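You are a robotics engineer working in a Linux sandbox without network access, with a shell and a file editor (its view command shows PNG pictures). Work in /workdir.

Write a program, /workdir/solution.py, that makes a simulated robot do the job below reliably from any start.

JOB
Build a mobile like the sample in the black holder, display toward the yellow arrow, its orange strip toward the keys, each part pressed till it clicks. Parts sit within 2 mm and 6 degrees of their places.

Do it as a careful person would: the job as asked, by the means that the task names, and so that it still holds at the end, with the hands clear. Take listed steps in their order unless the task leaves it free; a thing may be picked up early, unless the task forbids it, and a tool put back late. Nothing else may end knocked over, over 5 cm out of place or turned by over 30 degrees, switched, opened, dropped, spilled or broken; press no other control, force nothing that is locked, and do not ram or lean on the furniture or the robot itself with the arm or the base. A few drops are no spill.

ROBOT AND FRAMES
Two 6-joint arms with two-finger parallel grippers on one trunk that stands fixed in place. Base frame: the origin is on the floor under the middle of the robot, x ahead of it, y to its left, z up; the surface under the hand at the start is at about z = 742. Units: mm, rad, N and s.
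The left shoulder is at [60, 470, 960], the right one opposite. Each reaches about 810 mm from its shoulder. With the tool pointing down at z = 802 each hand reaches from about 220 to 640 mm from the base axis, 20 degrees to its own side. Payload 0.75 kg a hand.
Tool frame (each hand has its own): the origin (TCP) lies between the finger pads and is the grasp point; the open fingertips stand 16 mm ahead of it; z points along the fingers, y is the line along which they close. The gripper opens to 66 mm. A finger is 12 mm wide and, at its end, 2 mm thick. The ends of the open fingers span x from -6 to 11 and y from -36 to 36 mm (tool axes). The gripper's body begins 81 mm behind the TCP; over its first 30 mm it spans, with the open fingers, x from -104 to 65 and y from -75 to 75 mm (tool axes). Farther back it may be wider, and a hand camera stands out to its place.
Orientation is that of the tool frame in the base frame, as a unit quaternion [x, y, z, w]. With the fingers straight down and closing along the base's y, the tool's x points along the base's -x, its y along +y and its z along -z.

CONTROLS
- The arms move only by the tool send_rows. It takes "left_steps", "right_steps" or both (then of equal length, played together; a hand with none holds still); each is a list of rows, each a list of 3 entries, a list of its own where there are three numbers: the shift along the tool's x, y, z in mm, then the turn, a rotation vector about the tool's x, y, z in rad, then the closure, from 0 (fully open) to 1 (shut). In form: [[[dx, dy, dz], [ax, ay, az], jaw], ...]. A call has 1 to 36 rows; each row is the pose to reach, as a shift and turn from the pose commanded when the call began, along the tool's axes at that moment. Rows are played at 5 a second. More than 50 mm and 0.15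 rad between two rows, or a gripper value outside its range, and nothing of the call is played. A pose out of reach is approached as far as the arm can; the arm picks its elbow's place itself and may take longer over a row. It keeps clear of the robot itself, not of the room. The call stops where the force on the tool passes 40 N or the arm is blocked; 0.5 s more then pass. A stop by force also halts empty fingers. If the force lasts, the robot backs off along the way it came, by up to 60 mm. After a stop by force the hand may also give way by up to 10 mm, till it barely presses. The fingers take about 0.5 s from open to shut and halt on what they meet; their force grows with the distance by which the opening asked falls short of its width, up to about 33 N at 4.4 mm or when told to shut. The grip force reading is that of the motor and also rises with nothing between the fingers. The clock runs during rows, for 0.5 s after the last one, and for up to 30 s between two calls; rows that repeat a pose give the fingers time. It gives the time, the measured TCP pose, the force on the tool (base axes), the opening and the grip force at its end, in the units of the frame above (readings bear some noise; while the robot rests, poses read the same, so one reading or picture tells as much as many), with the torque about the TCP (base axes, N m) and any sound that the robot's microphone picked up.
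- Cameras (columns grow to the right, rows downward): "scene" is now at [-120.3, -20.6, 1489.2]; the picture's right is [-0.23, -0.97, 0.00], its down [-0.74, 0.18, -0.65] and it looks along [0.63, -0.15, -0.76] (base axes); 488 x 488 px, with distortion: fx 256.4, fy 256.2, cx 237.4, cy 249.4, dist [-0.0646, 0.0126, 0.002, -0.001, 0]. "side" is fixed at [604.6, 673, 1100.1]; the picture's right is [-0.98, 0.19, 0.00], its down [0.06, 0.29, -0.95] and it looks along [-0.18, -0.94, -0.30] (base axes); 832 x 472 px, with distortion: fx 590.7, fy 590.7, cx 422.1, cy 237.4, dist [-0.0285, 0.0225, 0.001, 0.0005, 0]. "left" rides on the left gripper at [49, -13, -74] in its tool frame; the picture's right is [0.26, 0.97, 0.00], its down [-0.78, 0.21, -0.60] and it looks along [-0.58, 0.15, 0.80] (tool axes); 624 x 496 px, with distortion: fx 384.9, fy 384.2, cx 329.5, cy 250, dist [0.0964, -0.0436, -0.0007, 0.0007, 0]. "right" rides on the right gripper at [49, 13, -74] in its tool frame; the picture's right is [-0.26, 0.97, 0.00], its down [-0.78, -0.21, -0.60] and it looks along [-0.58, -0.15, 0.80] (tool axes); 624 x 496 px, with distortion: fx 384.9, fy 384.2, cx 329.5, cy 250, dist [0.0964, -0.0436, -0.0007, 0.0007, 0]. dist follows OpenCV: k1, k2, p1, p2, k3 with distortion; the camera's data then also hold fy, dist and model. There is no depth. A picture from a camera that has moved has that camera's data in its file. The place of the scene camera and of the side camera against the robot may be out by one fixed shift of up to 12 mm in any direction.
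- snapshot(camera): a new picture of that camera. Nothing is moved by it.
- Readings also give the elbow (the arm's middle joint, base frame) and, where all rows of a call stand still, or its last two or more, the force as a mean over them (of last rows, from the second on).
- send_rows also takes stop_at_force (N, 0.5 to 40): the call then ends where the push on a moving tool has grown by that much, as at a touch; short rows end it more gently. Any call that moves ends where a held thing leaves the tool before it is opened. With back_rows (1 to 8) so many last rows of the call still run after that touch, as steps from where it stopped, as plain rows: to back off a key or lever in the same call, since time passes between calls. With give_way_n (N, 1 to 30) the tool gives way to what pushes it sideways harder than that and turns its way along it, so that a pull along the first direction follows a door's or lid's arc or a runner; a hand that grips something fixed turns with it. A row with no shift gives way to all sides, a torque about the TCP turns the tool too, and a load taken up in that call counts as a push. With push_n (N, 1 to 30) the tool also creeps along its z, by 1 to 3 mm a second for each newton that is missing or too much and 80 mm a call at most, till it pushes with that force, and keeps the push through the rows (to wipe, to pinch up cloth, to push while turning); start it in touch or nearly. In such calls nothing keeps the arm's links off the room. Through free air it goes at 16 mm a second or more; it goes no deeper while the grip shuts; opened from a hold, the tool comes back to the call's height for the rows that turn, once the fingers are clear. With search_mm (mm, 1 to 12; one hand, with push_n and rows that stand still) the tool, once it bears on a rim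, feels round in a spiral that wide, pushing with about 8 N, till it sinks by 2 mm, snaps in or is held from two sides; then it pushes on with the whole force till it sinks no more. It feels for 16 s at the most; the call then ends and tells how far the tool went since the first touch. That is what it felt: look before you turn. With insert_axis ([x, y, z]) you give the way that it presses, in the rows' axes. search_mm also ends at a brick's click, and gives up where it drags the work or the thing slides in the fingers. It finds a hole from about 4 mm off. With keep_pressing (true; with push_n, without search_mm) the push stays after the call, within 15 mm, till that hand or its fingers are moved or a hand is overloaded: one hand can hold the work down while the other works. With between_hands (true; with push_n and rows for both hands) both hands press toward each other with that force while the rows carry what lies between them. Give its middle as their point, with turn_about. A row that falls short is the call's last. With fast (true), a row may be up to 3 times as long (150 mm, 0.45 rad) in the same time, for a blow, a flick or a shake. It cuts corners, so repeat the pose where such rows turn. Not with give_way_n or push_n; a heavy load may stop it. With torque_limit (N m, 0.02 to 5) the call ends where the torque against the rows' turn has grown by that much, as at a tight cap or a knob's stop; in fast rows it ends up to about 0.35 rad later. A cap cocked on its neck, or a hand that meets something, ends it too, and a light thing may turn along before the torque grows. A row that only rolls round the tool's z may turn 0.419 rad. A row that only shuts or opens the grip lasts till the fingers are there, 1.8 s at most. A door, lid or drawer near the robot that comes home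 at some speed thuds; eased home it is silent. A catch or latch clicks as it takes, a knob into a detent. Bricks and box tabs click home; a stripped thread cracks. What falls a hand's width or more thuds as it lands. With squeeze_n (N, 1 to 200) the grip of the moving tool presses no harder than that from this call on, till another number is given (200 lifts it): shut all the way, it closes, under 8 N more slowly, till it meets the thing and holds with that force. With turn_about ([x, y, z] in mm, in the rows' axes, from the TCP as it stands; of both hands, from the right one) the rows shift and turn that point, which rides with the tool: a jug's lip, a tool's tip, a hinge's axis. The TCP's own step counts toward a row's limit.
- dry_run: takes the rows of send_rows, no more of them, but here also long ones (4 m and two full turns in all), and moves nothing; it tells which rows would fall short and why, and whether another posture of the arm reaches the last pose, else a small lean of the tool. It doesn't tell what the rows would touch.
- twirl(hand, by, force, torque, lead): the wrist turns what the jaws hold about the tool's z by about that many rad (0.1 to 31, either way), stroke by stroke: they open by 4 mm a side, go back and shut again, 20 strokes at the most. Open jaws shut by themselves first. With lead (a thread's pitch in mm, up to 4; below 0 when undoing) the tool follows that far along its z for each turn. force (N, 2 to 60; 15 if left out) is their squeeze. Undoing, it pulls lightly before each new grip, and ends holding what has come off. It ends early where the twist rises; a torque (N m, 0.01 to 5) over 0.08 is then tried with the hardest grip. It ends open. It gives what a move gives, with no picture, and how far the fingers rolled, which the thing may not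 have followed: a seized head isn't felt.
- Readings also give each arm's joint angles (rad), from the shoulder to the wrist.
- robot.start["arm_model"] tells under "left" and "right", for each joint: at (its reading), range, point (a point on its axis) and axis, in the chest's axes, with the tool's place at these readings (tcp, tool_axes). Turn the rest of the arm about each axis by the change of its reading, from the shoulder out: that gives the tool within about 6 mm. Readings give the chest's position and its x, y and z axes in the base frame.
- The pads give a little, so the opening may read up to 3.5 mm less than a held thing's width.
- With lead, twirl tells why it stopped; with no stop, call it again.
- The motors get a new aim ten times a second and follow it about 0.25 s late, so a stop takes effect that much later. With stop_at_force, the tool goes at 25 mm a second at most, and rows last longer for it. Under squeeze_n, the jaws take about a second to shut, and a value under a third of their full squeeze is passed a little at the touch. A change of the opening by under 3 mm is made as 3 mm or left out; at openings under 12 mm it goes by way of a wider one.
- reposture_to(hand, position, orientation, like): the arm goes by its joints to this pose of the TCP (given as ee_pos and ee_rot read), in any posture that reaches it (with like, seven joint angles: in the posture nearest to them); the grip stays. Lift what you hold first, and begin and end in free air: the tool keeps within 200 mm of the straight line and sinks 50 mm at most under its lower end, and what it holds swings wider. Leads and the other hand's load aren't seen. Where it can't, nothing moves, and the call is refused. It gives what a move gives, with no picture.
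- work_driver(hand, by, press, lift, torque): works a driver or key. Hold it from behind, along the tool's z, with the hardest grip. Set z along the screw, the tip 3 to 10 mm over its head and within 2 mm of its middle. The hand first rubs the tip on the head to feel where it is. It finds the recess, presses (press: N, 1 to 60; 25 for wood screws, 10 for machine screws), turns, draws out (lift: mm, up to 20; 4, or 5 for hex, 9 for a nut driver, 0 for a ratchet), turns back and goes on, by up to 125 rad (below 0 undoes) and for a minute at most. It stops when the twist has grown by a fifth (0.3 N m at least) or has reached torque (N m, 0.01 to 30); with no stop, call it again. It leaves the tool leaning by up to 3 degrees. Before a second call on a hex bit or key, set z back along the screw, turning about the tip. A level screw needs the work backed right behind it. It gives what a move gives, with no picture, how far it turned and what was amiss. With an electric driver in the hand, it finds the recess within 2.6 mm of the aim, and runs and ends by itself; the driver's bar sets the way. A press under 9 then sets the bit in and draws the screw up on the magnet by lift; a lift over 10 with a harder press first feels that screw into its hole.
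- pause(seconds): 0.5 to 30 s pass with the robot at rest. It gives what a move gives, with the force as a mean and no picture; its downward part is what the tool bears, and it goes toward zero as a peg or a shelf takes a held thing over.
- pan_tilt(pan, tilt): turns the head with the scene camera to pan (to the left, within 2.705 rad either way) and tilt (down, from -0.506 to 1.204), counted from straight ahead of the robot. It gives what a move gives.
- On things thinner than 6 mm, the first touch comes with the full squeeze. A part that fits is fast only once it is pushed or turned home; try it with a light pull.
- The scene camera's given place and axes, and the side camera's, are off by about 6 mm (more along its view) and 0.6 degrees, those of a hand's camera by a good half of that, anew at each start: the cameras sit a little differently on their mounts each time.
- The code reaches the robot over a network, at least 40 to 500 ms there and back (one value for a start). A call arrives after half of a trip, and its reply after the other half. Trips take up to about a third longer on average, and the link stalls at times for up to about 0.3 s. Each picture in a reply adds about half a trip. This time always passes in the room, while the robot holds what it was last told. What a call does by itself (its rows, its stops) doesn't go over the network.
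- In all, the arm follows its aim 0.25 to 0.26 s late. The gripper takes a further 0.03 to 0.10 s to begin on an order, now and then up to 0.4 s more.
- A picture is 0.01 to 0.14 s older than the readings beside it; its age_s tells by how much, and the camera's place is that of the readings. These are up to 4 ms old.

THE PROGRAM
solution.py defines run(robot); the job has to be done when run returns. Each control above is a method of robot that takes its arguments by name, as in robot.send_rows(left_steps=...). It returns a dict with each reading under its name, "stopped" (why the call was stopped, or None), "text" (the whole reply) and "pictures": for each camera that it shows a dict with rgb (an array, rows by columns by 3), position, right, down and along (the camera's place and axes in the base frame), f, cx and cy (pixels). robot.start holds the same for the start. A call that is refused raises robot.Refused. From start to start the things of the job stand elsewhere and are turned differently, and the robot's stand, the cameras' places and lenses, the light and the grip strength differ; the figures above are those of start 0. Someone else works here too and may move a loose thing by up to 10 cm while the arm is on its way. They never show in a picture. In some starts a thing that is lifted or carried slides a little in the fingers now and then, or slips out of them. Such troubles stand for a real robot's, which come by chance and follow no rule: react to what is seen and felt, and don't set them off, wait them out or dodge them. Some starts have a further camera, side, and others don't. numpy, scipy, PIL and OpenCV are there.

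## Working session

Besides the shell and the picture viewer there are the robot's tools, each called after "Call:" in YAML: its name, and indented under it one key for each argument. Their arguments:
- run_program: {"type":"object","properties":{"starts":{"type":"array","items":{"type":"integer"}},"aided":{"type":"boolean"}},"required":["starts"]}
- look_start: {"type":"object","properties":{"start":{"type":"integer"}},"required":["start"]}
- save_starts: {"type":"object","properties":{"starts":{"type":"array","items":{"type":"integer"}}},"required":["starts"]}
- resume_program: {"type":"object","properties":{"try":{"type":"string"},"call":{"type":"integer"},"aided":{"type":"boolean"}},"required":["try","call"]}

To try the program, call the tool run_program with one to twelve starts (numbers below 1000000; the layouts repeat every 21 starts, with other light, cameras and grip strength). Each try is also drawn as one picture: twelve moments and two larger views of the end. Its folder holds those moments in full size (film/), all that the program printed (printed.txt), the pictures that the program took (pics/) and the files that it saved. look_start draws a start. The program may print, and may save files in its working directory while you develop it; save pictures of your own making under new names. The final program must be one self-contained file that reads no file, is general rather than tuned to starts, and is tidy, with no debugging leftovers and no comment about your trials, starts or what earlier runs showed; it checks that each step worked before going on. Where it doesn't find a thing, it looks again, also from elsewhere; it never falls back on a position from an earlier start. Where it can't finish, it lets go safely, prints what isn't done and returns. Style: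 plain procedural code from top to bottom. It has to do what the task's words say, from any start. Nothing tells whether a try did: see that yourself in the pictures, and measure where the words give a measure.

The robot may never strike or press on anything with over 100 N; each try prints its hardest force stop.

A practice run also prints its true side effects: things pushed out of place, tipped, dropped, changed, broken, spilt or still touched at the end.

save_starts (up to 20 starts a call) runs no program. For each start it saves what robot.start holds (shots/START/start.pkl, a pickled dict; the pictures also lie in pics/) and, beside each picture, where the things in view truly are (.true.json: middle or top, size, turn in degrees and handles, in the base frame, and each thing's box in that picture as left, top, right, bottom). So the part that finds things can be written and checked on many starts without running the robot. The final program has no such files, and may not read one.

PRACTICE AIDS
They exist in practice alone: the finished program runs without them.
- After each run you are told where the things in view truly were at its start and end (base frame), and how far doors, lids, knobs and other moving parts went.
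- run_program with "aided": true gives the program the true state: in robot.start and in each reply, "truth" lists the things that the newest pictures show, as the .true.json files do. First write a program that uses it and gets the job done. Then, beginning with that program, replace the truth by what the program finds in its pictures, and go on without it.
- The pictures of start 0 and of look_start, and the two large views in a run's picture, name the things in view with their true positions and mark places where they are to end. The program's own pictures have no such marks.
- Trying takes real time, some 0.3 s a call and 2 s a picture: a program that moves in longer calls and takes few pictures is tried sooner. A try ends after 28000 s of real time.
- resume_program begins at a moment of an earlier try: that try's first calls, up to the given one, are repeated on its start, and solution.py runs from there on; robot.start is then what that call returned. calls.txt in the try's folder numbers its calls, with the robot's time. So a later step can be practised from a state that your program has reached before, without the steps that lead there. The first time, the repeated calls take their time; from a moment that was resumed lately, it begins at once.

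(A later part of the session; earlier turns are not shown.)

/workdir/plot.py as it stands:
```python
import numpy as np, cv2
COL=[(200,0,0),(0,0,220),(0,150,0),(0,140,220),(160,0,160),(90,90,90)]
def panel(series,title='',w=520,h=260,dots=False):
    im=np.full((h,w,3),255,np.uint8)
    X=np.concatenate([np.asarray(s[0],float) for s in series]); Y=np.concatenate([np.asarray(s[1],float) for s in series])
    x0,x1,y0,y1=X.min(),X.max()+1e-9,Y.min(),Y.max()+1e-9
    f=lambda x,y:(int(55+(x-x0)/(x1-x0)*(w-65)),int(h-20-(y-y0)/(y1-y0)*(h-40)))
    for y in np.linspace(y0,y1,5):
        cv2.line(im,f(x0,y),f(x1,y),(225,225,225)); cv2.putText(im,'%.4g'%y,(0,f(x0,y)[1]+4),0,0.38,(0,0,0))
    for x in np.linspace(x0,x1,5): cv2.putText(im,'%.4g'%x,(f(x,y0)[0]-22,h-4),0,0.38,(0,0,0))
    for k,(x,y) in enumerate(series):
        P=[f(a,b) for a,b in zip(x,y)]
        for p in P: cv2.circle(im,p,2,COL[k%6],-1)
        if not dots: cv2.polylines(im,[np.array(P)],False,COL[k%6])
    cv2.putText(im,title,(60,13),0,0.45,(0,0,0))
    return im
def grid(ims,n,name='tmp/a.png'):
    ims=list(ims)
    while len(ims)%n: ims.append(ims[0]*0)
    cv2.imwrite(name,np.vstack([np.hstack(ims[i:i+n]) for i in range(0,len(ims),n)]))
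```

Call:
run_program:
  starts: [4,18,20,22,24,26,27,28,29,30,31,36]
  aided: true

```text
start 4: the program ran to its end; ended at 2878 s after 1491 calls; force stops 0; side effects: none; picture: runs/026_start4/film.png
truly, at the start (base frame, mm): keypad phone body middle [269.0, 134.0, 749.0], turned -43.0 degrees; small display middle [371.0, 256.0, 755.0], turned -51.0 degrees; call keycap middle [572.0, 116.0, 745.0], turned -113.0 degrees; end keycap middle [501.0, 68.0, 745.0], turned 15.0 degrees; one keycap middle [622.0, -193.0, 745.0], turned -37.0 degrees; two keycap middle [653.0, 175.0, 745.0], turned -36.0 degrees; three keycap middle [426.0, -56.0, 745.0], turned 174.0 degrees; four keycap middle [540.0, -187.0, 745.0], turned 99.0 degrees; five keycap middle [358.0, -41.0, 745.0], turned 69.0 degrees; six keycap middle [477.0, -82.0, 745.0], turned -49.0 degrees; seven keycap middle [469.0, -29.0, 745.0], turned 45.0 degrees; eight keycap middle [632.0, 30.0, 745.0], turned -42.0 degrees; nine keycap middle [457.0, 247.0, 745.0], turned -100.0 degrees; star keycap middle [613.0, -62.0, 745.0], turned -153.0 degrees; zero keycap middle [323.0, 25.0, 745.0], turned 97.0 degrees; hash keycap middle [454.0, -180.0, 745.0], turned -31.0 degrees
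truly, at the end (base frame, mm): keypad phone body middle [431.0, 106.0, 763.0], turned -45.0 degrees; small display middle [455.0, 130.0, 765.0], turned -45.0 degrees; call keycap middle [419.0, 118.0, 767.0], turned -46.0 degrees; end keycap middle [443.0, 94.0, 767.0], turned -45.0 degrees; one keycap middle [410.0, 108.0, 767.0], turned -45.0 degrees; two keycap middle [422.0, 97.0, 767.0], turned -45.0 degrees; three keycap middle [488.0, 76.0, 745.0], turned -118.0 degrees; four keycap middle [401.0, 99.0, 767.0], turned -44.0 degrees; five keycap middle [413.0, 87.0, 767.0], turned -45.0 degrees; six keycap middle [424.0, 76.0, 767.0], turned -46.0 degrees; seven keycap middle [392.0, 90.0, 767.0], turned -45.0 degrees; eight keycap middle [404.0, 78.0, 767.0], turned -45.0 degrees; nine keycap middle [415.0, 66.0, 767.0], turned -46.0 degrees; star keycap middle [383.0, 81.0, 767.0], turned -45.0 degrees; zero keycap middle [394.0, 69.0, 767.0], turned -45.0 degrees; hash keycap middle [406.0, 57.0, 767.0], turned -45.0 degrees
3: the 3 slipped out of the fingers
Stopped: the next parts cannot go on. Not fitted: 3, cover
calls 1491 real 2266s cpu 258s

start 18: the program ran to its end; ended at 1474 s after 986 calls; force stops 0; side effects: none; picture: runs/026_start18/film.png
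truly, at the start (base frame, mm): keypad phone body middle [305.0, 28.0, 749.0], turned -45.0 degrees; small display middle [387.0, 182.0, 755.0], turned -78.0 degrees; call keycap middle [428.0, -185.0, 745.0], turned 58.0 degrees; end keycap middle [524.0, -316.0, 745.0], turned -87.0 degrees; one keycap middle [541.0, -283.0, 745.0], turned 173.0 degrees; two keycap middle [469.0, 109.0, 745.0], turned -153.0 degrees; three keycap middle [480.0, -156.0, 745.0], turned -178.0 degrees; four keycap middle [566.0, -53.0, 745.0], turned 177.0 degrees; five keycap middle [520.0, -127.0, 745.0], turned 1.0 degrees; six keycap middle [611.0, -74.0, 745.0], turned 67.0 degrees; seven keycap middle [542.0, -152.0, 745.0], turned -52.0 degrees; eight keycap middle [619.0, -212.0, 745.0], turned 167.0 degrees; nine keycap middle [643.0, -154.0, 745.0], turned 127.0 degrees; star keycap middle [615.0, -385.0, 745.0], turned -71.0 degrees; zero keycap middle [506.0, -68.0, 745.0], turned -114.0 degrees; hash keycap middle [710.0, -198.0, 745.0], turned -106.0 degrees
truly, at the end (base frame, mm): keypad phone body middle [466.0, 0.0, 763.0], turned -45.0 degrees; small display middle [490.0, 24.0, 765.0], turned -45.0 degrees; call keycap middle [455.0, 12.0, 767.0], turned -45.0 degrees; end keycap middle [478.0, -12.0, 767.0], turned -45.0 degrees; one keycap middle [445.0, 3.0, 767.0], turned -45.0 degrees; two keycap middle [457.0, -9.0, 767.0], turned -45.0 degrees; three keycap middle [469.0, -21.0, 767.0], turned -45.0 degrees; four keycap middle [436.0, -6.0, 767.0], turned -46.0 degrees; five keycap middle [448.0, -18.0, 767.0], turned -45.0 degrees; six keycap middle [460.0, -30.0, 767.0], turned -45.0 degrees; seven keycap middle [427.0, -16.0, 767.0], turned -45.0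 degrees; eight keycap middle [439.0, -27.0, 767.0], turned -44.0 degrees; nine keycap middle [451.0, -39.0, 767.0], turned -46.0 degrees; star keycap middle [418.0, -25.0, 767.0], turned -45.0 degrees; zero keycap middle [430.0, -37.0, 767.0], turned -45.0 degrees; hash keycap middle [441.0, -48.0, 767.0], turned -45.0 degrees
calls 986 real 1223s cpu 92s

start 20: the program ran to its end; ended at 1491 s after 935 calls; force stops 0; side effects: none; picture: runs/026_start20/film.png
truly, at the start (base frame, mm): keypad phone body middle [433.0, 77.0, 749.0], turned -118.0 degrees; small display middle [559.0, 146.0, 755.0], turned -76.0 degrees; call keycap middle [325.0, -138.0, 745.0], turned 36.0 degrees; end keycap middle [319.0, 64.0, 745.0], turned 168.0 degrees; one keycap middle [540.0, -117.0, 745.0], turned -48.0 degrees; two keycap middle [485.0, -366.0, 745.0], turned -43.0 degrees; three keycap middle [522.0, -386.0, 745.0], turned -65.0 degrees; four keycap middle [398.0, -347.0, 745.0], turned 120.0 degrees; five keycap middle [354.0, -273.0, 745.0], turned 97.0 degrees; six keycap middle [326.0, 9.0, 745.0], turned 103.0 degrees; seven keycap middle [339.0, -80.0, 745.0], turned 164.0 degrees; eight keycap middle [383.0, -214.0, 745.0], turned -143.0 degrees; nine keycap middle [328.0, -311.0, 745.0], turned 58.0 degrees; star keycap middle [384.0, -103.0, 745.0], turned 131.0 degrees; zero keycap middle [569.0, -229.0, 745.0], turned 21.0 degrees; hash keycap middle [478.0, -256.0, 745.0], turned 165.0 degrees
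truly, at the end (base frame, mm): keypad phone body middle [480.0, -30.0, 763.0], turned -90.0 degrees; small display middle [514.0, -30.0, 765.0], turned -89.0 degrees; call keycap middle [480.0, -14.0, 767.0], turned -89.0 degrees; end keycap middle [480.0, -47.0, 767.0], turned -90.0 degrees; one keycap middle [467.0, -13.0, 767.0], turned -90.0 degrees; two keycap middle [467.0, -30.0, 767.0], turned -90.0 degrees; three keycap middle [467.0, -47.0, 767.0], turned -90.0 degrees; four keycap middle [454.0, -13.0, 767.0], turned -90.0 degrees; five keycap middle [454.0, -30.0, 767.0], turned -90.0 degrees; six keycap middle [454.0, -47.0, 767.0], turned -90.0 degrees; seven keycap middle [441.0, -13.0, 767.0], turned -90.0 degrees; eight keycap middle [441.0, -30.0, 767.0], turned -90.0 degrees; nine keycap middle [441.0, -47.0, 767.0], turned -89.0 degrees; star keycap middle [428.0, -13.0, 767.0], turned -91.0 degrees; zero keycap middle [428.0, -30.0, 767.0], turned -89.0 degrees; hash keycap middle [428.0, -47.0, 767.0], turned -91.0 degrees
calls 935 real 1237s cpu 74s

start 22: the program ran to its end; ended at 1741 s after 908 calls; force stops 0; side effects: none; picture: runs/026_start22/film.png
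truly, at the start (base frame, mm): keypad phone body middle [259.0, 42.0, 749.0], turned -46.0 degrees; small display middle [378.0, 123.0, 755.0], turned -49.0 degrees; call keycap middle [524.0, 82.0, 745.0], turned 21.0 degrees; end keycap middle [508.0, -164.0, 745.0], turned -119.0 degrees; one keycap middle [463.0, -103.0, 745.0], turned 51.0 degrees; two keycap middle [424.0, 176.0, 745.0], turned -74.0 degrees; three keycap middle [314.0, -71.0, 745.0], turned -105.0 degrees; four keycap middle [475.0, -198.0, 745.0], turned -163.0 degrees; five keycap middle [514.0, -239.0, 745.0], turned 59.0 degrees; six keycap middle [525.0, -15.0, 745.0], turned -125.0 degrees; seven keycap middle [510.0, -87.0, 745.0], turned -30.0 degrees; eight keycap middle [404.0, -102.0, 745.0], turned -97.0 degrees; nine keycap middle [357.0, 216.0, 745.0], turned -105.0 degrees; star keycap middle [364.0, -38.0, 745.0], turned 171.0 degrees; zero keycap middle [585.0, 46.0, 745.0], turned -102.0 degrees; hash keycap middle [469.0, 194.0, 745.0], turned 122.0 degrees
truly, at the end (base frame, mm): keypad phone body middle [432.0, 35.0, 763.0], turned -45.0 degrees; small display middle [456.0, 59.0, 765.0], turned -45.0 degrees; call keycap middle [420.0, 47.0, 767.0], turned -44.0 degrees; end keycap middle [443.0, 23.0, 767.0], turned -46.0 degrees; one keycap middle [411.0, 38.0, 767.0], turned -43.0 degrees; two keycap middle [423.0, 26.0, 767.0], turned -44.0 degrees; three keycap middle [434.0, 14.0, 767.0], turned -45.0 degrees; four keycap middle [402.0, 29.0, 767.0], turned -44.0 degrees; five keycap middle [413.0, 17.0, 767.0], turned -45.0 degrees; six keycap middle [425.0, 5.0, 767.0], turned -45.0 degrees; seven keycap middle [392.0, 19.0, 767.0], turned -46.0 degrees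; eight keycap middle [404.0, 8.0, 767.0], turned -45.0 degrees; nine keycap middle [416.0, -4.0, 767.0], turned -46.0 degrees; star keycap middle [383.0, 10.0, 767.0], turned -45.0 degrees; zero keycap middle [395.0, -2.0, 767.0], turned -45.0 degrees; hash keycap middle [407.0, -13.0, 767.0], turned -45.0 degrees
calls 908 real 1367s cpu 99s

start 24: the program ran to its end; ended at 1877 s after 991 calls; force stops 0; side effects: none; picture: runs/026_start24/film.png
truly, at the start (base frame, mm): keypad phone body middle [273.0, 49.0, 749.0], turned -29.0 degrees; small display middle [429.0, 181.0, 755.0], turned -79.0 degrees; call keycap middle [415.0, -85.0, 745.0], turned -59.0 degrees; end keycap middle [325.0, -49.0, 745.0], turned -16.0 degrees; one keycap middle [539.0, 38.0, 745.0], turned 74.0 degrees; two keycap middle [296.0, -67.0, 745.0], turned -39.0 degrees; three keycap middle [559.0, -143.0, 745.0], turned 60.0 degrees; four keycap middle [540.0, -330.0, 745.0], turned 51.0 degrees; five keycap middle [607.0, -256.0, 745.0], turned -57.0 degrees; six keycap middle [588.0, 15.0, 745.0], turned -107.0 degrees; seven keycap middle [679.0, -134.0, 745.0], turned -9.0 degrees; eight keycap middle [389.0, -104.0, 745.0], turned -77.0 degrees; nine keycap middle [465.0, -225.0, 745.0], turned 127.0 degrees; star keycap middle [535.0, -240.0, 745.0], turned 44.0 degrees; zero keycap middle [515.0, -67.0, 745.0], turned -102.0 degrees; hash keycap middle [520.0, -151.0, 745.0], turned -29.0 degrees
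truly, at the end (base frame, mm): keypad phone body middle [431.0, 35.0, 763.0], turned -45.0 degrees; small display middle [455.0, 59.0, 765.0], turned -45.0 degrees; call keycap middle [419.0, 47.0, 767.0], turned -45.0 degrees; end keycap middle [443.0, 24.0, 767.0], turned -45.0 degrees; one keycap middle [410.0, 38.0, 767.0], turned -45.0 degrees; two keycap middle [422.0, 26.0, 767.0], turned -45.0 degrees; three keycap middle [434.0, 14.0, 767.0], turned -45.0 degrees; four keycap middle [401.0, 29.0, 767.0], turned -44.0 degrees; five keycap middle [413.0, 17.0, 767.0], turned -46.0 degrees; six keycap middle [424.0, 5.0, 767.0], turned -44.0 degrees; seven keycap middle [392.0, 20.0, 767.0], turned -46.0 degrees; eight keycap middle [403.0, 8.0, 767.0], turned -45.0 degrees; nine keycap middle [415.0, -4.0, 767.0], turned -45.0 degrees; star keycap middle [383.0, 10.0, 767.0], turned -44.0 degrees; zero keycap middle [394.0, -1.0, 767.0], turned -46.0 degrees; hash keycap middle [406.0, -13.0, 767.0], turned -45.0 degrees
calls 991 real 1466s cpu 88s

start 26: the program ran to its end; ended at 1852 s after 962 calls; force stops 0; side effects: none; picture: runs/026_start26/film.png
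truly, at the start (base frame, mm): keypad phone body middle [421.0, 103.0, 749.0], turned -80.0 degrees; small display middle [634.0, 69.0, 755.0], turned -87.0 degrees; call keycap middle [440.0, -361.0, 745.0], turned 55.0 degrees; end keycap middle [594.0, -162.0, 745.0], turned -140.0 degrees; one keycap middle [548.0, -413.0, 745.0], turned -82.0 degrees; two keycap middle [343.0, -188.0, 745.0], turned -95.0 degrees; three keycap middle [542.0, -99.0, 745.0], turned -21.0 degrees; four keycap middle [386.0, -119.0, 745.0], turned -105.0 degrees; five keycap middle [528.0, -251.0, 745.0], turned -38.0 degrees; six keycap middle [593.0, -226.0, 745.0], turned -142.0 degrees; seven keycap middle [324.0, -152.0, 745.0], turned 34.0 degrees; eight keycap middle [612.0, -91.0, 745.0], turned 150.0 degrees; nine keycap middle [348.0, 12.0, 745.0], turned -21.0 degrees; star keycap middle [464.0, -238.0, 745.0], turned 100.0 degrees; zero keycap middle [553.0, 69.0, 745.0], turned -143.0 degrees; hash keycap middle [458.0, -113.0, 745.0], turned 125.0 degrees
truly, at the end (base frame, mm): keypad phone body middle [480.0, -30.0, 763.0], turned -90.0 degrees; small display middle [514.0, -30.0, 765.0], turned -89.0 degrees; call keycap middle [480.0, -13.0, 767.0], turned -90.0 degrees; end keycap middle [480.0, -47.0, 767.0], turned -91.0 degrees; one keycap middle [467.0, -13.0, 767.0], turned -90.0 degrees; two keycap middle [467.0, -30.0, 767.0], turned -90.0 degrees; three keycap middle [467.0, -47.0, 767.0], turned -90.0 degrees; four keycap middle [454.0, -13.0, 767.0], turned -90.0 degrees; five keycap middle [454.0, -30.0, 767.0], turned -90.0 degrees; six keycap middle [454.0, -47.0, 767.0], turned -91.0 degrees; seven keycap middle [441.0, -13.0, 767.0],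 turned -90.0 degrees; eight keycap middle [441.0, -30.0, 767.0], turned -91.0 degrees; nine keycap middle [441.0, -47.0, 767.0], turned -91.0 degrees; star keycap middle [428.0, -13.0, 767.0], turned -90.0 degrees; zero keycap middle [428.0, -30.0, 767.0], turned -90.0 degrees; hash keycap middle [428.0, -47.0, 767.0], turned -90.0 degrees
calls 962 real 1515s cpu 121s

start 27: the program ran to its end; ended at 3141 s after 1538 calls; force stops 0; side effects: none; picture: runs/026_start27/film.png
truly, at the start (base frame, mm): keypad phone body middle [368.0, 104.0, 749.0], turned -89.0 degrees; small display middle [525.0, 101.0, 755.0], turned -96.0 degrees; call keycap middle [565.0, -113.0, 745.0], turned 112.0 degrees; end keycap middle [303.0, -18.0, 745.0], turned -9.0 degrees; one keycap middle [382.0, -385.0, 745.0], turned 55.0 degrees; two keycap middle [419.0, -255.0, 745.0], turned 48.0 degrees; three keycap middle [325.0, -228.0, 745.0], turned 166.0 degrees; four keycap middle [369.0, -315.0, 745.0], turned 25.0 degrees; five keycap middle [604.0, -124.0, 745.0], turned -140.0 degrees; six keycap middle [466.0, -207.0, 745.0], turned 30.0 degrees; seven keycap middle [504.0, -166.0, 745.0], turned -150.0 degrees; eight keycap middle [522.0, -300.0, 745.0], turned -128.0 degrees; nine keycap middle [340.0, -38.0, 745.0], turned -81.0 degrees; star keycap middle [641.0, -324.0, 745.0], turned 1.0 degrees; zero keycap middle [404.0, -115.0, 745.0], turned -48.0 degrees; hash keycap middle [302.0, -160.0, 745.0], turned 56.0 degrees
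truly, at the end (base frame, mm): keypad phone body middle [480.0, -30.0, 763.0], turned -90.0 degrees; small display middle [514.0, -30.0, 765.0], turned -90.0 degrees; call keycap middle [480.0, -14.0, 767.0], turned -89.0 degrees; end keycap middle [480.0, -47.0, 767.0], turned -90.0 degrees; one keycap middle [467.0, -14.0, 767.0], turned -89.0 degrees; two keycap middle [467.0, -30.0, 767.0], turned -90.0 degrees; three keycap middle [467.0, -47.0, 768.0], turned -88.0 degrees; four keycap middle [454.0, -14.0, 767.0], turned -89.0 degrees; five keycap middle [454.0, -30.0, 767.0], turned -90.0 degrees; six keycap middle [454.0, -47.0, 767.0], turned -91.0 degrees; seven keycap middle [441.0, -14.0, 767.0], turned -90.0 degrees; eight keycap middle [441.0, -30.0, 767.0], turned -91.0 degrees; nine keycap middle [441.0, -47.0, 767.0], turned -90.0 degrees; star keycap middle [428.0, -14.0, 767.0], turned -89.0 degrees; zero keycap middle [428.0, -30.0, 767.0], turned -89.0 degrees; hash keycap middle [428.0, -47.0, 768.0], turned -86.0 degrees
#: the # slipped out of the fingers
Stopped: the next parts cannot go on. Not fitted: #, cover
calls 1538 real 2366s cpu 229s

start 28: the program ran to its end; ended at 1288 s after 812 calls; force stops 0; side effects: none; picture: runs/026_start28/film.png
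truly, at the start (base frame, mm): keypad phone body middle [376.0, 62.0, 749.0], turned -80.0 degrees; small display middle [560.0, 117.0, 755.0], turned -108.0 degrees; call keycap middle [484.0, -251.0, 745.0], turned -127.0 degrees; end keycap middle [527.0, -288.0, 745.0], turned -68.0 degrees; one keycap middle [580.0, -424.0, 745.0], turned 33.0 degrees; two keycap middle [549.0, -240.0, 745.0], turned -85.0 degrees; four keycap middle [411.0, -114.0, 745.0], turned -160.0 degrees; five keycap middle [351.0, -185.0, 745.0], turned 15.0 degrees; six keycap middle [480.0, -126.0, 745.0], turned -73.0 degrees; seven keycap middle [392.0, -152.0, 745.0], turned 97.0 degrees; eight keycap middle [487.0, -340.0, 745.0], turned 46.0 degrees; nine keycap middle [407.0, -262.0, 745.0], turned -76.0 degrees; star keycap middle [364.0, -62.0, 745.0], turned 17.0 degrees; zero keycap middle [336.0, -360.0, 745.0], turned -50.0 degrees; hash keycap middle [579.0, -166.0, 745.0], turned -146.0 degrees; red front cover middle [410.0, 221.0, 745.0], turned -96.0 degrees
truly, at the end (base frame, mm): keypad phone body middle [480.0, -30.0, 763.0], turned -90.0 degrees; small display middle [514.0, -30.0, 765.0], turned -90.0 degrees; call keycap middle [480.0, -14.0, 767.0], turned -90.0 degrees; end keycap middle [480.0, -47.0, 767.0], turned -90.0 degrees; one keycap middle [467.0, -14.0, 767.0], turned -90.0 degrees; two keycap middle [467.0, -30.0, 767.0], turned -90.0 degrees; three keycap middle [467.0, -47.0, 767.0], turned -90.0 degrees; four keycap middle [454.0, -14.0, 767.0], turned -90.0 degrees; five keycap middle [454.0, -30.0, 767.0], turned -90.0 degrees; six keycap middle [454.0, -47.0, 767.0], turned -90.0 degrees; seven keycap middle [441.0, -14.0, 767.0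], turned -90.0 degrees; eight keycap middle [441.0, -30.0, 767.0], turned -90.0 degrees; nine keycap middle [441.0, -47.0, 767.0], turned -90.0 degrees; star keycap middle [428.0, -14.0, 767.0], turned -90.0 degrees; zero keycap middle [428.0, -30.0, 767.0], turned -91.0 degrees; hash keycap middle [428.0, -47.0, 767.0], turned -89.0 degrees
calls 812 real 1098s cpu 90s

start 29: the program ran to its end; ended at 1700 s after 971 calls; force stops 0; side effects: none; picture: runs/026_start29/film.png
truly, at the start (base frame, mm): keypad phone body middle [379.0, 112.0, 749.0], turned -108.0 degrees; small display middle [531.0, 151.0, 755.0], turned -128.0 degrees; call keycap middle [594.0, -77.0, 745.0], turned 148.0 degrees; end keycap middle [324.0, -239.0, 745.0], turned -169.0 degrees; one keycap middle [432.0, -117.0, 745.0], turned 13.0 degrees; two keycap middle [442.0, -385.0, 745.0], turned -173.0 degrees; three keycap middle [314.0, -270.0, 745.0], turned -100.0 degrees; four keycap middle [351.0, -86.0, 745.0], turned 65.0 degrees; five keycap middle [363.0, -182.0, 745.0], turned -169.0 degrees; six keycap middle [396.0, -321.0, 745.0], turned 69.0 degrees; seven keycap middle [494.0, -167.0, 745.0], turned -143.0 degrees; eight keycap middle [479.0, -206.0, 745.0], turned 76.0 degrees; nine keycap middle [475.0, -416.0, 745.0], turned -117.0 degrees; star keycap middle [335.0, -37.0, 745.0], turned 63.0 degrees; zero keycap middle [346.0, -397.0, 745.0], turned 107.0 degrees; hash keycap middle [297.0, -162.0, 745.0], turned 124.0 degrees
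truly, at the end (base frame, mm): keypad phone body middle [480.0, -30.0, 763.0], turned -90.0 degrees; small display middle [514.0, -30.0, 765.0], turned -90.0 degrees; call keycap middle [480.0, -13.0, 767.0], turned -90.0 degrees; end keycap middle [480.0, -47.0, 767.0], turned -90.0 degrees; one keycap middle [467.0, -13.0, 767.0], turned -90.0 degrees; two keycap middle [467.0, -30.0, 767.0], turned -90.0 degrees; three keycap middle [467.0, -47.0, 767.0], turned -90.0 degrees; four keycap middle [454.0, -13.0, 767.0], turned -91.0 degrees; five keycap middle [454.0, -30.0, 767.0], turned -90.0 degrees; six keycap middle [454.0, -47.0, 767.0], turned -90.0 degrees; seven keycap middle [441.0, -13.0, 767.0], turned -90.0 degrees; eight keycap middle [441.0, -30.0, 767.0], turned -90.0 degrees; nine keycap middle [441.0, -47.0, 767.0], turned -90.0 degrees; star keycap middle [428.0, -13.0, 767.0], turned -90.0 degrees; zero keycap middle [428.0, -30.0, 767.0], turned -90.0 degrees; hash keycap middle [428.0, -46.0, 767.0], turned -90.0 degrees
calls 971 real 1418s cpu 109s

start 30: the program ran to its end; ended at 1507 s after 949 calls; force stops 0; side effects: none; picture: runs/026_start30/film.png
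truly, at the start (base frame, mm): keypad phone body middle [372.0, 111.0, 749.0], turned -86.0 degrees; small display middle [530.0, 147.0, 755.0], turned -81.0 degrees; call keycap middle [486.0, -126.0, 745.0], turned 3.0 degrees; end keycap middle [522.0, -209.0, 745.0], turned -36.0 degrees; one keycap middle [518.0, -138.0, 745.0], turned 145.0 degrees; two keycap middle [569.0, 38.0, 745.0], turned 118.0 degrees; three keycap middle [419.0, 44.0, 745.0], turned -45.0 degrees; four keycap middle [352.0, -231.0, 745.0], turned -118.0 degrees; five keycap middle [538.0, -315.0, 745.0], turned 63.0 degrees; six keycap middle [611.0, -334.0, 745.0], turned -64.0 degrees; seven keycap middle [365.0, -49.0, 745.0], turned 115.0 degrees; eight keycap middle [581.0, -68.0, 745.0], turned 66.0 degrees; nine keycap middle [424.0, -229.0, 745.0], turned -130.0 degrees; star keycap middle [575.0, -193.0, 745.0], turned 172.0 degrees; zero keycap middle [481.0, -246.0, 745.0], turned -104.0 degrees; hash keycap middle [363.0, 38.0, 745.0], turned 5.0 degrees
truly, at the end (base frame, mm): keypad phone body middle [480.0, -30.0, 763.0], turned -90.0 degrees; small display middle [514.0, -30.0, 765.0], turned -90.0 degrees; call keycap middle [480.0, -13.0, 767.0], turned -90.0 degrees; end keycap middle [480.0, -46.0, 767.0], turned -90.0 degrees; one keycap middle [467.0, -13.0, 767.0], turned -90.0 degrees; two keycap middle [467.0, -30.0, 767.0], turned -90.0 degrees; three keycap middle [467.0, -46.0, 767.0], turned -90.0 degrees; four keycap middle [454.0, -13.0, 767.0], turned -90.0 degrees; five keycap middle [454.0, -30.0, 767.0], turned -90.0 degrees; six keycap middle [454.0, -46.0, 767.0], turned -91.0 degrees; seven keycap middle [441.0, -13.0, 767.0], turned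 -90.0 degrees; eight keycap middle [441.0, -30.0, 767.0], turned -90.0 degrees; nine keycap middle [441.0, -46.0, 767.0], turned -91.0 degrees; star keycap middle [428.0, -13.0, 767.0], turned -91.0 degrees; zero keycap middle [428.0, -30.0, 767.0], turned -90.0 degrees; hash keycap middle [428.0, -46.0, 767.0], turned -90.0 degrees
body: the body slipped out of the fingers
body: the body slipped out of the fingers
display: the fingers missed the display
display: the display slipped out of the fingers
calls 949 real 1336s cpu 125s

start 31: the program ran to its end; ended at 1479 s after 874 calls; force stops 0; side effects: none; picture: runs/026_start31/film.png
truly, at the start (base frame, mm): keypad phone body middle [364.0, 93.0, 749.0], turned -83.0 degrees; small display middle [471.0, 94.0, 755.0], turned -93.0 degrees; call keycap middle [297.0, 9.0, 745.0], turned -46.0 degrees; end keycap middle [587.0, -251.0, 745.0], turned 167.0 degrees; one keycap middle [431.0, -150.0, 745.0], turned 158.0 degrees; two keycap middle [536.0, -137.0, 745.0], turned 81.0 degrees; three keycap middle [406.0, -111.0, 745.0], turned 51.0 degrees; four keycap middle [461.0, -326.0, 745.0], turned -179.0 degrees; five keycap middle [372.0, -291.0, 745.0], turned -10.0 degrees; six keycap middle [420.0, -356.0, 745.0], turned 50.0 degrees; seven keycap middle [342.0, -132.0, 745.0], turned 122.0 degrees; eight keycap middle [466.0, -104.0, 745.0], turned 23.0 degrees; nine keycap middle [467.0, -154.0, 745.0], turned -147.0 degrees; star keycap middle [477.0, -270.0, 745.0], turned 90.0 degrees; zero keycap middle [332.0, -89.0, 745.0], turned -58.0 degrees; hash keycap middle [591.0, -128.0, 745.0], turned 161.0 degrees
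truly, at the end (base frame, mm): keypad phone body middle [480.0, -30.0, 763.0], turned -90.0 degrees; small display middle [514.0, -30.0, 765.0], turned -91.0 degrees; call keycap middle [480.0, -14.0, 767.0], turned -90.0 degrees; end keycap middle [480.0, -47.0, 767.0], turned -89.0 degrees; one keycap middle [467.0, -14.0, 767.0], turned -90.0 degrees; two keycap middle [467.0, -30.0, 767.0], turned -90.0 degrees; three keycap middle [467.0, -47.0, 767.0], turned -91.0 degrees; four keycap middle [454.0, -14.0, 767.0], turned -90.0 degrees; five keycap middle [454.0, -30.0, 767.0], turned -90.0 degrees; six keycap middle [454.0, -47.0, 767.0], turned -90.0 degrees; seven keycap middle [441.0, -14.0, 767.0], turned -90.0 degrees; eight keycap middle [441.0, -30.0, 767.0], turned -90.0 degrees; nine keycap middle [441.0, -47.0, 767.0], turned -90.0 degrees; star keycap middle [428.0, -14.0, 767.0], turned -89.0 degrees; zero keycap middle [428.0, -30.0, 767.0], turned -90.0 degrees; hash keycap middle [428.0, -47.0, 767.0], turned -90.0 degrees
display: the right arm was stopped: stopped in row 4 (right hand): the held thing left the tool; the commanded pose is now the measured one
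calls 874 real 1281s cpu 101s

start 36: the program ran to its end; ended at 1725 s after 1077 calls; force stops 0; side effects: none; picture: runs/026_start36/film.png
truly, at the start (base frame, mm): keypad phone body middle [313.0, 36.0, 749.0], turned -42.0 degrees; small display middle [353.0, 153.0, 755.0], turned -34.0 degrees; call keycap middle [608.0, -177.0, 745.0], turned -8.0 degrees; end keycap middle [479.0, 149.0, 745.0], turned 149.0 degrees; one keycap middle [530.0, -82.0, 745.0], turned 92.0 degrees; two keycap middle [315.0, -45.0, 745.0], turned -149.0 degrees; three keycap middle [543.0, -121.0, 745.0], turned -45.0 degrees; four keycap middle [564.0, 27.0, 745.0], turned 95.0 degrees; five keycap middle [406.0, -139.0, 745.0], turned -81.0 degrees; six keycap middle [610.0, -123.0, 745.0], turned -87.0 degrees; seven keycap middle [657.0, -185.0, 745.0], turned 160.0 degrees; nine keycap middle [439.0, 186.0, 745.0], turned 94.0 degrees; star keycap middle [576.0, -235.0, 745.0], turned 92.0 degrees; hash keycap middle [580.0, 71.0, 745.0], turned -23.0 degrees; red front cover middle [246.0, 204.0, 745.0], turned -59.0 degrees; display rest middle [353.0, 153.0, 747.0], turned -34.0 degrees
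truly, at the end (base frame, mm): keypad phone body middle [432.0, 35.0, 763.0], turned -45.0 degrees; small display middle [456.0, 59.0, 765.0], turned -45.0 degrees; call keycap middle [420.0, 47.0, 767.0], turned -45.0 degrees; end keycap middle [443.0, 23.0, 767.0], turned -46.0 degrees; one keycap middle [411.0, 38.0, 767.0], turned -44.0 degrees; two keycap middle [422.0, 26.0, 767.0], turned -46.0 degrees; three keycap middle [434.0, 14.0, 767.0], turned -46.0 degrees; four keycap middle [401.0, 28.0, 767.0], turned -44.0 degrees; five keycap middle [413.0, 17.0, 767.0], turned -45.0 degrees; six keycap middle [425.0, 5.0, 767.0], turned -45.0 degrees; seven keycap middle [392.0, 19.0, 767.0], turned -45.0 degrees; eight keycap middle [404.0, 7.0, 767.0], turned -45.0 degrees; nine keycap middle [416.0, -4.0, 767.0], turned -45.0 degrees; star keycap middle [383.0, 10.0, 767.0], turned -45.0 degrees; hash keycap middle [407.0, -13.0, 767.0], turned -45.0 degrees; red front cover middle [432.0, 35.0, 766.0], turned -46.0 degrees
calls 1077 real 1476s cpu 126s
```

```bash
cd /workdir && export OPENBLAS_NUM_THREADS=1 && python ana.py 026_start27; python ana.py 026_start4; python ana.py 026_start31 display;  python ana.py 026_start30 body display; cat t34.py t36.py t37.py
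```

```text
@90 body l~ h270 l8 grip(-0.5 0.7 1.0)w57.1 L0.90(-0.3 0.4 -0.1 -0.1)
@116 body r! h90 l20 grip(-0.1 -0.7 0.4)w57.1 L0.91(0.1 -0.2 0.5 -0.1) in0.0(0.0 0.3 -0.2 -0.1) lies(-0.3 -0.1 -0.1)
@153 display l! h0 l37 grip(-0.5 0.3 -0.3)w38.6 L1.00(0.4 -0.6 -0.3 -0.1) in0.0(-0.1 -0.1 -0.9 0.4) lies(0.1 -0.2 0.2) t(-0.6 -0.4 0.4) 16:1.1*
@211 call r~ h270 l20 grip(1.0 -0.6 0.6)w13.9 L0.95(-0.1 -0.4 -0.0 -0.2)
@238 call r! h180 l26 grip(-0.9 -1.0 -0.6)w10.2 L0.91(0.2 0.1 0.0 -0.3) in0.0(-0.2 0.1 -0.9 -0.2) lies(-0.2 0.3 0.3) t(0.6 -0.2 1.0) 16:1.3*
@284 end r! h180 l20 grip(0.1 -0.5 0.4)w10.2 L0.95(0.3 0.2 0.0 -0.6) in0.0(0.2 0.0 -1.3 -0.0) lies(-0.3 0.3 0.2) t(0.3 -0.4 0.9) 16:1.8*
@326 1 r! h180 l20 grip(-0.7 0.5 -0.1)w10.2 L0.95(0.2 0.3 0.0 -0.9) in3.75(0.1 0.5 1.3 0.2) L0.96(0.0 0.0 0.0 0.2) in3.75(-0.2 0.5 3.6 0.1) lies(0.2 0.1 0.8) t(-0.1 -0.6 1.0) 16:1.5*
@372 2 r! h180 l20 grip(-0.5 0.1 -0.4)w10.2 L0.93(-0.7 0.4 0.0 -0.0) in1.75(-0.2 0.1 1.5 -0.3) lies(0.3 0.2 -0.6) t(-0.0 -0.2 1.1) 16:1.4*
@403 3 r! h90 l14 grip(0.7 0.3 0.3)w13.9 L0.91(0.7 0.7 0.0 -0.2) in4.25(0.5 0.2 3.4 0.0) lies(0.0 -0.1 0.3) t(0.2 -0.8 0.9) 16:1.0 24:2.2*
@436 4 r! h180 l20 grip(-0.2 0.6 0.2)w10.2 L0.96(0.5 0.3 0.0 -0.6) in3.75(0.3 -0.3 4.1 -0.0) lies(0.0 0.5 0.4) t(0.3 -0.3 1.4) 16:0.3 24:1.7*
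@481 5 r! h180 l26 grip(-1.3 0.2 -0.5)w10.2 L0.92(-0.0 0.3 -0.0 -0.9) in3.5(0.3 -0.5 3.4 0.3) lies(0.1 -0.4 1.2) t(-0.4 0.4 0.8) 16:1.2*
@519 6 r! h180 l14 grip(0.1 0.6 -0.5)w10.2 L0.94(-0.8 0.6 -0.0 0.2) in3.5(0.1 -0.0 2.8 0.0)
@553 6 r~ h0 l-26 heard: pop grip(0.7 -0.3 0.6)w10.2 L0.89(0.0 -0.4 0.0 -0.1)
@583 6 r! h180 l14 grip(1.2 0.3 0.5)w10.2 L0.97(-0.2 0.4 -0.0 -0.3) in4.5(0.3 0.1 4.3 -0.1) lies(-0.2 0.5 0.4) t(0.3 -0.1 0.9) 16:0.6 24:1.6*
@624 7 r! h90 l20 grip(1.8 1.3 0.9)w13.9 L0.96(0.4 0.3 -0.0 -0.3) in1.5(0.4 0.3 -0.1 -0.1) L0.96(-0.0 -0.0 -0.0 -0.1) in1.25(0.2 0.3 1.7 0.0) lies(-0.1 -0.3 0.4) t(0.1 -0.5 1.0) 16:1.8*
@673 8 r! h180 l14 grip(-0.2 0.8 1.6)w10.2 L0.97(-0.7 0.5 0.0 0.2) in5.75(0.2 0.4 6.7 -0.1) lies(-0.4 0.1 -0.4) t(0.6 0.9 1.1) 16:1.4*
@719 9 r! h180 l8 grip(-0.3 -0.5 -0.9)w10.2 L0.94(-0.3 0.3 0.0 -0.0) in3.0(-1.2 -0.4 2.7 -0.3) L0.97(0.0 0.0 0.0 -0.4) in3.0(0.2 -0.2 1.7 0.0) L0.97(0.0 -0.0 0.0 -0.1) in3.0(-0.1 -0.3 0.3 -0.0) L0.97(-0.0 0.0 -0.0 -0.0) in3.0(0.1 -0.3 2.6 0.0) lies(0.1 -0.2 0.2) t(0.1 0.0 1.1) 16:0.8 24:2.1*
@807 * r~ h0 l14 grip(-0.1 -0.3 1.4)w10.2 L0.93(0.4 -0.4 0.0 -0.5)
@828 * r! h180 l14 grip(-0.9 -0.7 -0.5)w10.2 L0.94(0.3 0.3 -0.0 -1.2) in3.5(0.3 0.9 2.7 -0.1) lies(-0.5 -0.3 0.6) t(0.5 -0.0 1.1) 16:1.0 24:1.9*
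@872 0 r! h180 l8 grip(1.2 -0.1 0.1)w10.2 L0.97(0.0 0.3 -0.0 -0.6) in4.5(-0.5 -0.4 5.8 0.2) lies(0.0 0.2 0.6) t(0.3 0.4 0.5) 16:0.8 24:1.7*
@913 # r! h90 l8 grip(0.2 1.3 -0.6)w13.9 L0.93(0.6 0.5 -0.0 -0.2) STOP stopped in row 2 (right hand): the held thing left the tool; the commanded pose is now the measured one

@96 body l! h270 l8 grip(-0.3 0.3 -0.4)w57.0 L0.95(-0.0 0.5 -1.5 -0.0) in0.0(-0.2 0.4 -1.3 0.1) lies(0.3 0.0 0.2)
@128 display l! h180 l3 grip(-0.7 0.9 -0.9)w38.7 L1.00(-0.1 -0.5 0.3 -0.0) in0.0(0.1 -0.3 -0.9 -0.3) lies(0.3 -0.6 -0.0) t(0.5 -0.2 0.9) 16:1.9*
@172 call l! h90 l20 grip(1.2 -0.6 0.4)w13.9 L0.93(-0.3 0.4 -0.0 0.5) in2.0(0.2 -0.4 0.6 -0.2) L0.95(-0.0 0.0 0.0 -0.3) in2.0(0.1 -0.3 1.7 -0.3) lies(-0.2 0.2 -0.3) t(-0.4 0.0 2.1) 16:2.1*
@214 end l! h270 l14
@219 end l! h270 l20 grip(-0.4 -0.4 1.7)w13.9 L0.94(0.4 -0.1 -0.0 0.6) in4.25(0.4 0.3 2.5 0.2) L0.97(-0.0 0.0 0.0 -0.2) in4.25(0.0 0.1 4.3 -0.1) lies(-0.1 -0.1 -0.4) t(0.8 -0.6 1.6) 16:1.5 24:2.2*
@263 1 r! h90 l37 grip(0.4 -0.3 -0.3)w13.9 L0.94(-0.3 2.0 -0.0 0.4) in0.0(0.1 0.5 -2.7 -0.1) lies(-0.1 0.2 -0.5) t(0.7 -0.4 1.6) 16:1.2 24:2.3*
@321 2 l~ h270 l-48 grip(-0.6 0.5 -1.1)w16.1 L0.83(-0.1 0.8 -0.0 22.9)
@350 2 l! h180 l3 grip(-1.0 0.3 1.2)w10.1 L0.95(-0.4 -0.5 -0.0 -1.1) in3.0(0.3 0.3 1.8 0.1) L0.97(0.0 0.0 -0.0 0.5) in3.0(-0.0 -0.2 2.4 -0.0) lies(-0.4 -0.0 0.3) t(-0.1 0.4 2.1) 16:1.8 24:2.6*
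@394 3 l! h90 l26 grip(-0.8 0.1 -0.2)w13.6 STOP stopped in row 12 (left hand): the held thing left the tool; the commanded pose is now the measured one
@685 4 r~ h0 l8 grip(-0.5 -0.3 1.0)w10.1 L0.96(0.1 0.1 -0.0 -0.1)
@707 4 l! h180 l8 grip(-1.1 0.2 0.6)w10.1 L0.93(-0.4 -0.5 0.0 -0.7) in5.0(-0.5 0.1 5.1 0.0) lies(0.0 0.1 0.3) t(-0.1 0.4 1.5) 16:1.1 24:2.0*
@749 5 l! h270 l14 grip(-0.6 0.5 0.2)w13.9 L0.97(0.6 0.0 -0.0 0.1) in4.25(-0.0 0.6 2.4 -0.1) L0.97(-0.0 0.0 -0.0 0.3) in4.25(-1.5 0.2 2.3 -0.1) L0.97(0.0 0.0 -0.0 0.1) in4.25(-0.1 -0.4 4.3 0.2) lies(-0.2 -0.2 0.1) t(0.1 -0.6 1.8) 16:1.1 24:2.0*
@832 6 r~ h270 l-8 grip(-0.1 -0.1 2.6)w13.9 L0.96(-0.1 -1.0 -0.0 0.2)
@854 6 l! h270 l8 grip(0.8 -1.5 0.5)w13.9 L0.94(0.5 -1.2 -0.0 0.1) in3.75(-0.5 -0.1 3.2 -0.2) lies(0.2 0.1 -0.1) t(0.0 -0.0 1.5) 16:1.8*
@893 7 l! h270 l32 grip(-1.9 1.3 0.3)w13.9 L0.96(0.6 1.0 -0.0 -0.4) in0.0(-0.1 0.4 -0.2 0.0) lies(-0.2 0.2 0.8) t(-0.4 -0.8 1.8) 16:1.6 24:2.2*
@959 8 l~ h180 l-44 grip(0.5 -0.7 2.0)w10.1 L0.82(-1.5 -0.6 -0.0 0.4)
@985 8 l! h90 l8 grip(0.4 -0.7 0.8)w13.9 L0.98(-0.4 -0.3 0.0 0.4) in4.5(0.1 -0.6 3.8 -0.0) lies(0.1 -0.0 0.2) t(-0.3 -0.1 1.8) 16:1.9*
@1017 9 l! h90 l8 grip(-0.8 0.7 0.6)w13.9 L0.96(-0.6 -0.1 -0.0 0.7) in4.75(-0.1 0.4 4.1 0.0) lies(-0.5 0.4 0.1) t(1.1 -0.7 1.4) 16:1.9*
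@1060 * r~ h180 l37 grip(0.5 -0.7 -0.9)w10.1 L0.90(-0.3 -0.1 0.0 0.2)
@1091 * l! h270 l8 grip(-0.9 0.1 1.3)w13.9 L0.93(0.7 -0.9 0.0 0.1) in0.0(-0.0 0.1 0.8 -0.3) lies(0.2 0.1 -0.3) t(0.2 -0.4 1.5) 16:1.7 24:2.3*
@1136 0 l! h90 l8 grip(0.1 -1.0 -0.0)w13.9 L0.97(-0.6 0.4 -0.0 0.0) in4.5(0.2 -0.1 4.2 0.3) lies(0.1 0.1 0.2) t(0.4 -0.2 1.6) 16:2.1*
@1178 # r! h90 l20 grip(0.7 0.1 0.1)w13.9 L0.96(-0.1 1.0 0.0 1.0) in3.75(0.1 -0.3 3.1 0.0) lies(-0.3 0.7 -0.4) t(-0.1 0.5 1.9) 16:2.2*

@113 display l~ h0 l8 grip(0.4 -1.5 -0.2)w38.8 L1.00(0.3 -0.4 0.5 0.2)
@138 display r! h180 l26 STOP stopped in row 4 (right hand): the held thing left the tool; the commanded pose is now the measured one
@155 display r! h180 l32
@157 display r! h180 l32 grip(-0.6 -1.3 0.1)w38.8 L1.00(0.8 -0.6 -0.5 -0.1) in0.0(-0.2 -0.4 -0.9 -0.2) lies(-0.0 -0.5 -2.6) t(-0.1 0.2 1.0) 16:0.9 24:1.9*

@45 body l! h90 l32 grip(-0.1 -0.3 -0.1)w56.8 STOP stopped in row 6 (left hand): the held thing left the tool; the commanded pose is now the measured one
@63 body l! h270 l-26 grip(0.1 0.0 -0.5)w56.8 STOP stopped in row 6 (left hand): the held thing left the tool; the commanded pose is now the measured one
@76 body l! h270 l-26 grip(-0.3 0.5 0.2)w57.0 L0.92(-0.6 -0.0 -0.4 0.1) in0.0(0.0 0.2 -0.7 -0.1) lies(0.1 0.0 -0.3)
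@113 display l~ h0 l8 grip(0.2 -0.8 0.6)w38.9 L1.00(-0.3 -0.9 -0.3 -0.1)
@134 display r! h180 l32 grip(-0.5 -1.4 -2.8)w0.0
@145 display r! h180 l32
@147 display r! h180 l32 grip(-0.6 0.1 -0.1)w38.9 STOP stopped in row 9 (right hand): the held thing left the tool; the commanded pose is now the measured one
@164 display r! h180 l37 grip(0.3 1.1 1.7)w38.9 L0.99(1.0 -0.3 -0.9 0.1) in1.25(0.3 -0.1 0.3 -0.3) L1.00(-0.1 0.1 -0.1 0.0) in1.25(0.2 -0.0 1.0 -0.0) lies(-0.3 -0.6 -0.2) t(-0.1 -0.4 0.7) 16:0.4 24:1.4*
from ana import *
run=sys.argv[1]; a,b=int(sys.argv[2]),int(sys.argv[3])
i=0
for n,k,r,tag in notes(run)[1:]:
    if isinstance(r,dict) and 'text' in r:
        i+=1
        if a<=i<=b:
            h=[l for l in r['text'].split('\n') if l.startswith('heard')]
            hand='left' if 'left_steps' in k or k.get('camera')=='left' or k.get('hand')=='left' else 'right'
            if n=='snapshot':
                T=[(t['name'][:10],np.round(t['centre'],1).tolist(),t['foot_top_z'],t.get('yaw')) for t in r.get('truth',[]) if any(w in t['name'] for w in sys.argv[4:])]
                print(i,n,hand,T)
            else: print(i,n,hand,tag,r.get(hand+'_ee_pos'),r.get(hand+'_ft_force'),r.get(hand+'_width'),h)
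    elif a<=i<=b and n not in('state','seated','known','observe'): print('    ',n,str(r)[:200].replace('\n',' '))
from ana import *
for run in sys.argv[1:]:
    i=0; w={'left':66,'right':66}; hist=[]
    print(run, open(f'runs/{run}/printed.txt').read()[-400:].replace('\n',' | '))
    for n,k,r,tag in notes(run)[1:]:
        if isinstance(r,dict) and 'text' in r:
            i+=1
            if n=='send_rows':
                hand='left' if 'left_steps' in k else 'right'
                hist.append((i,tag,hand,len(k[hand+'_steps']),r[hand+'_ee_pos'],r[hand+'_width'],r['stopped'],r['clock'],[l for l in r['text'].split('\n') if l.startswith('heard')]))
                if r['stopped'] or (r[hand+'_width']<2.5 and 8<w[hand]<58 and k[hand+'_steps'][0][2]==1 and hist[-2][2]==hand and jaw==1):
                    for h in hist[-3:]: print('   ',h)
                w[hand]=r[hand+'_width']; jaw=k[hand+'_steps'][-1][2]
# show pictures by call number
import sys,pickle,cv2,numpy as np
from plot import grid
def pics(run,idx):
    L=pickle.load(open(f'/workdir/runs/{run}/log.pkl','rb')); i=0; out=[]
    for n,k,r,tag in L[1:]:
        if isinstance(r,dict) and 'text' in r:
            i+=1
            if n=='snapshot' and idx(i):
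                im=((r['pictures'][k['camera']]['rgb']/255)**0.75*255).astype(np.uint8)[...,::-1].copy(); cv2.putText(im,f'{run} {i} {tag}',(3,14),0,.5,(0,255,255)); out.append(im)
    return out
if __name__=='__main__':
    ims=[]
    for a in sys.argv[2:]:
        run,lo,n=a.split(':'); ims+=pics(run,lambda i:i>=int(lo))[:int(n)]
    grid(ims,int(sys.argv[1]),'/workdir/tmp/a.png')
```

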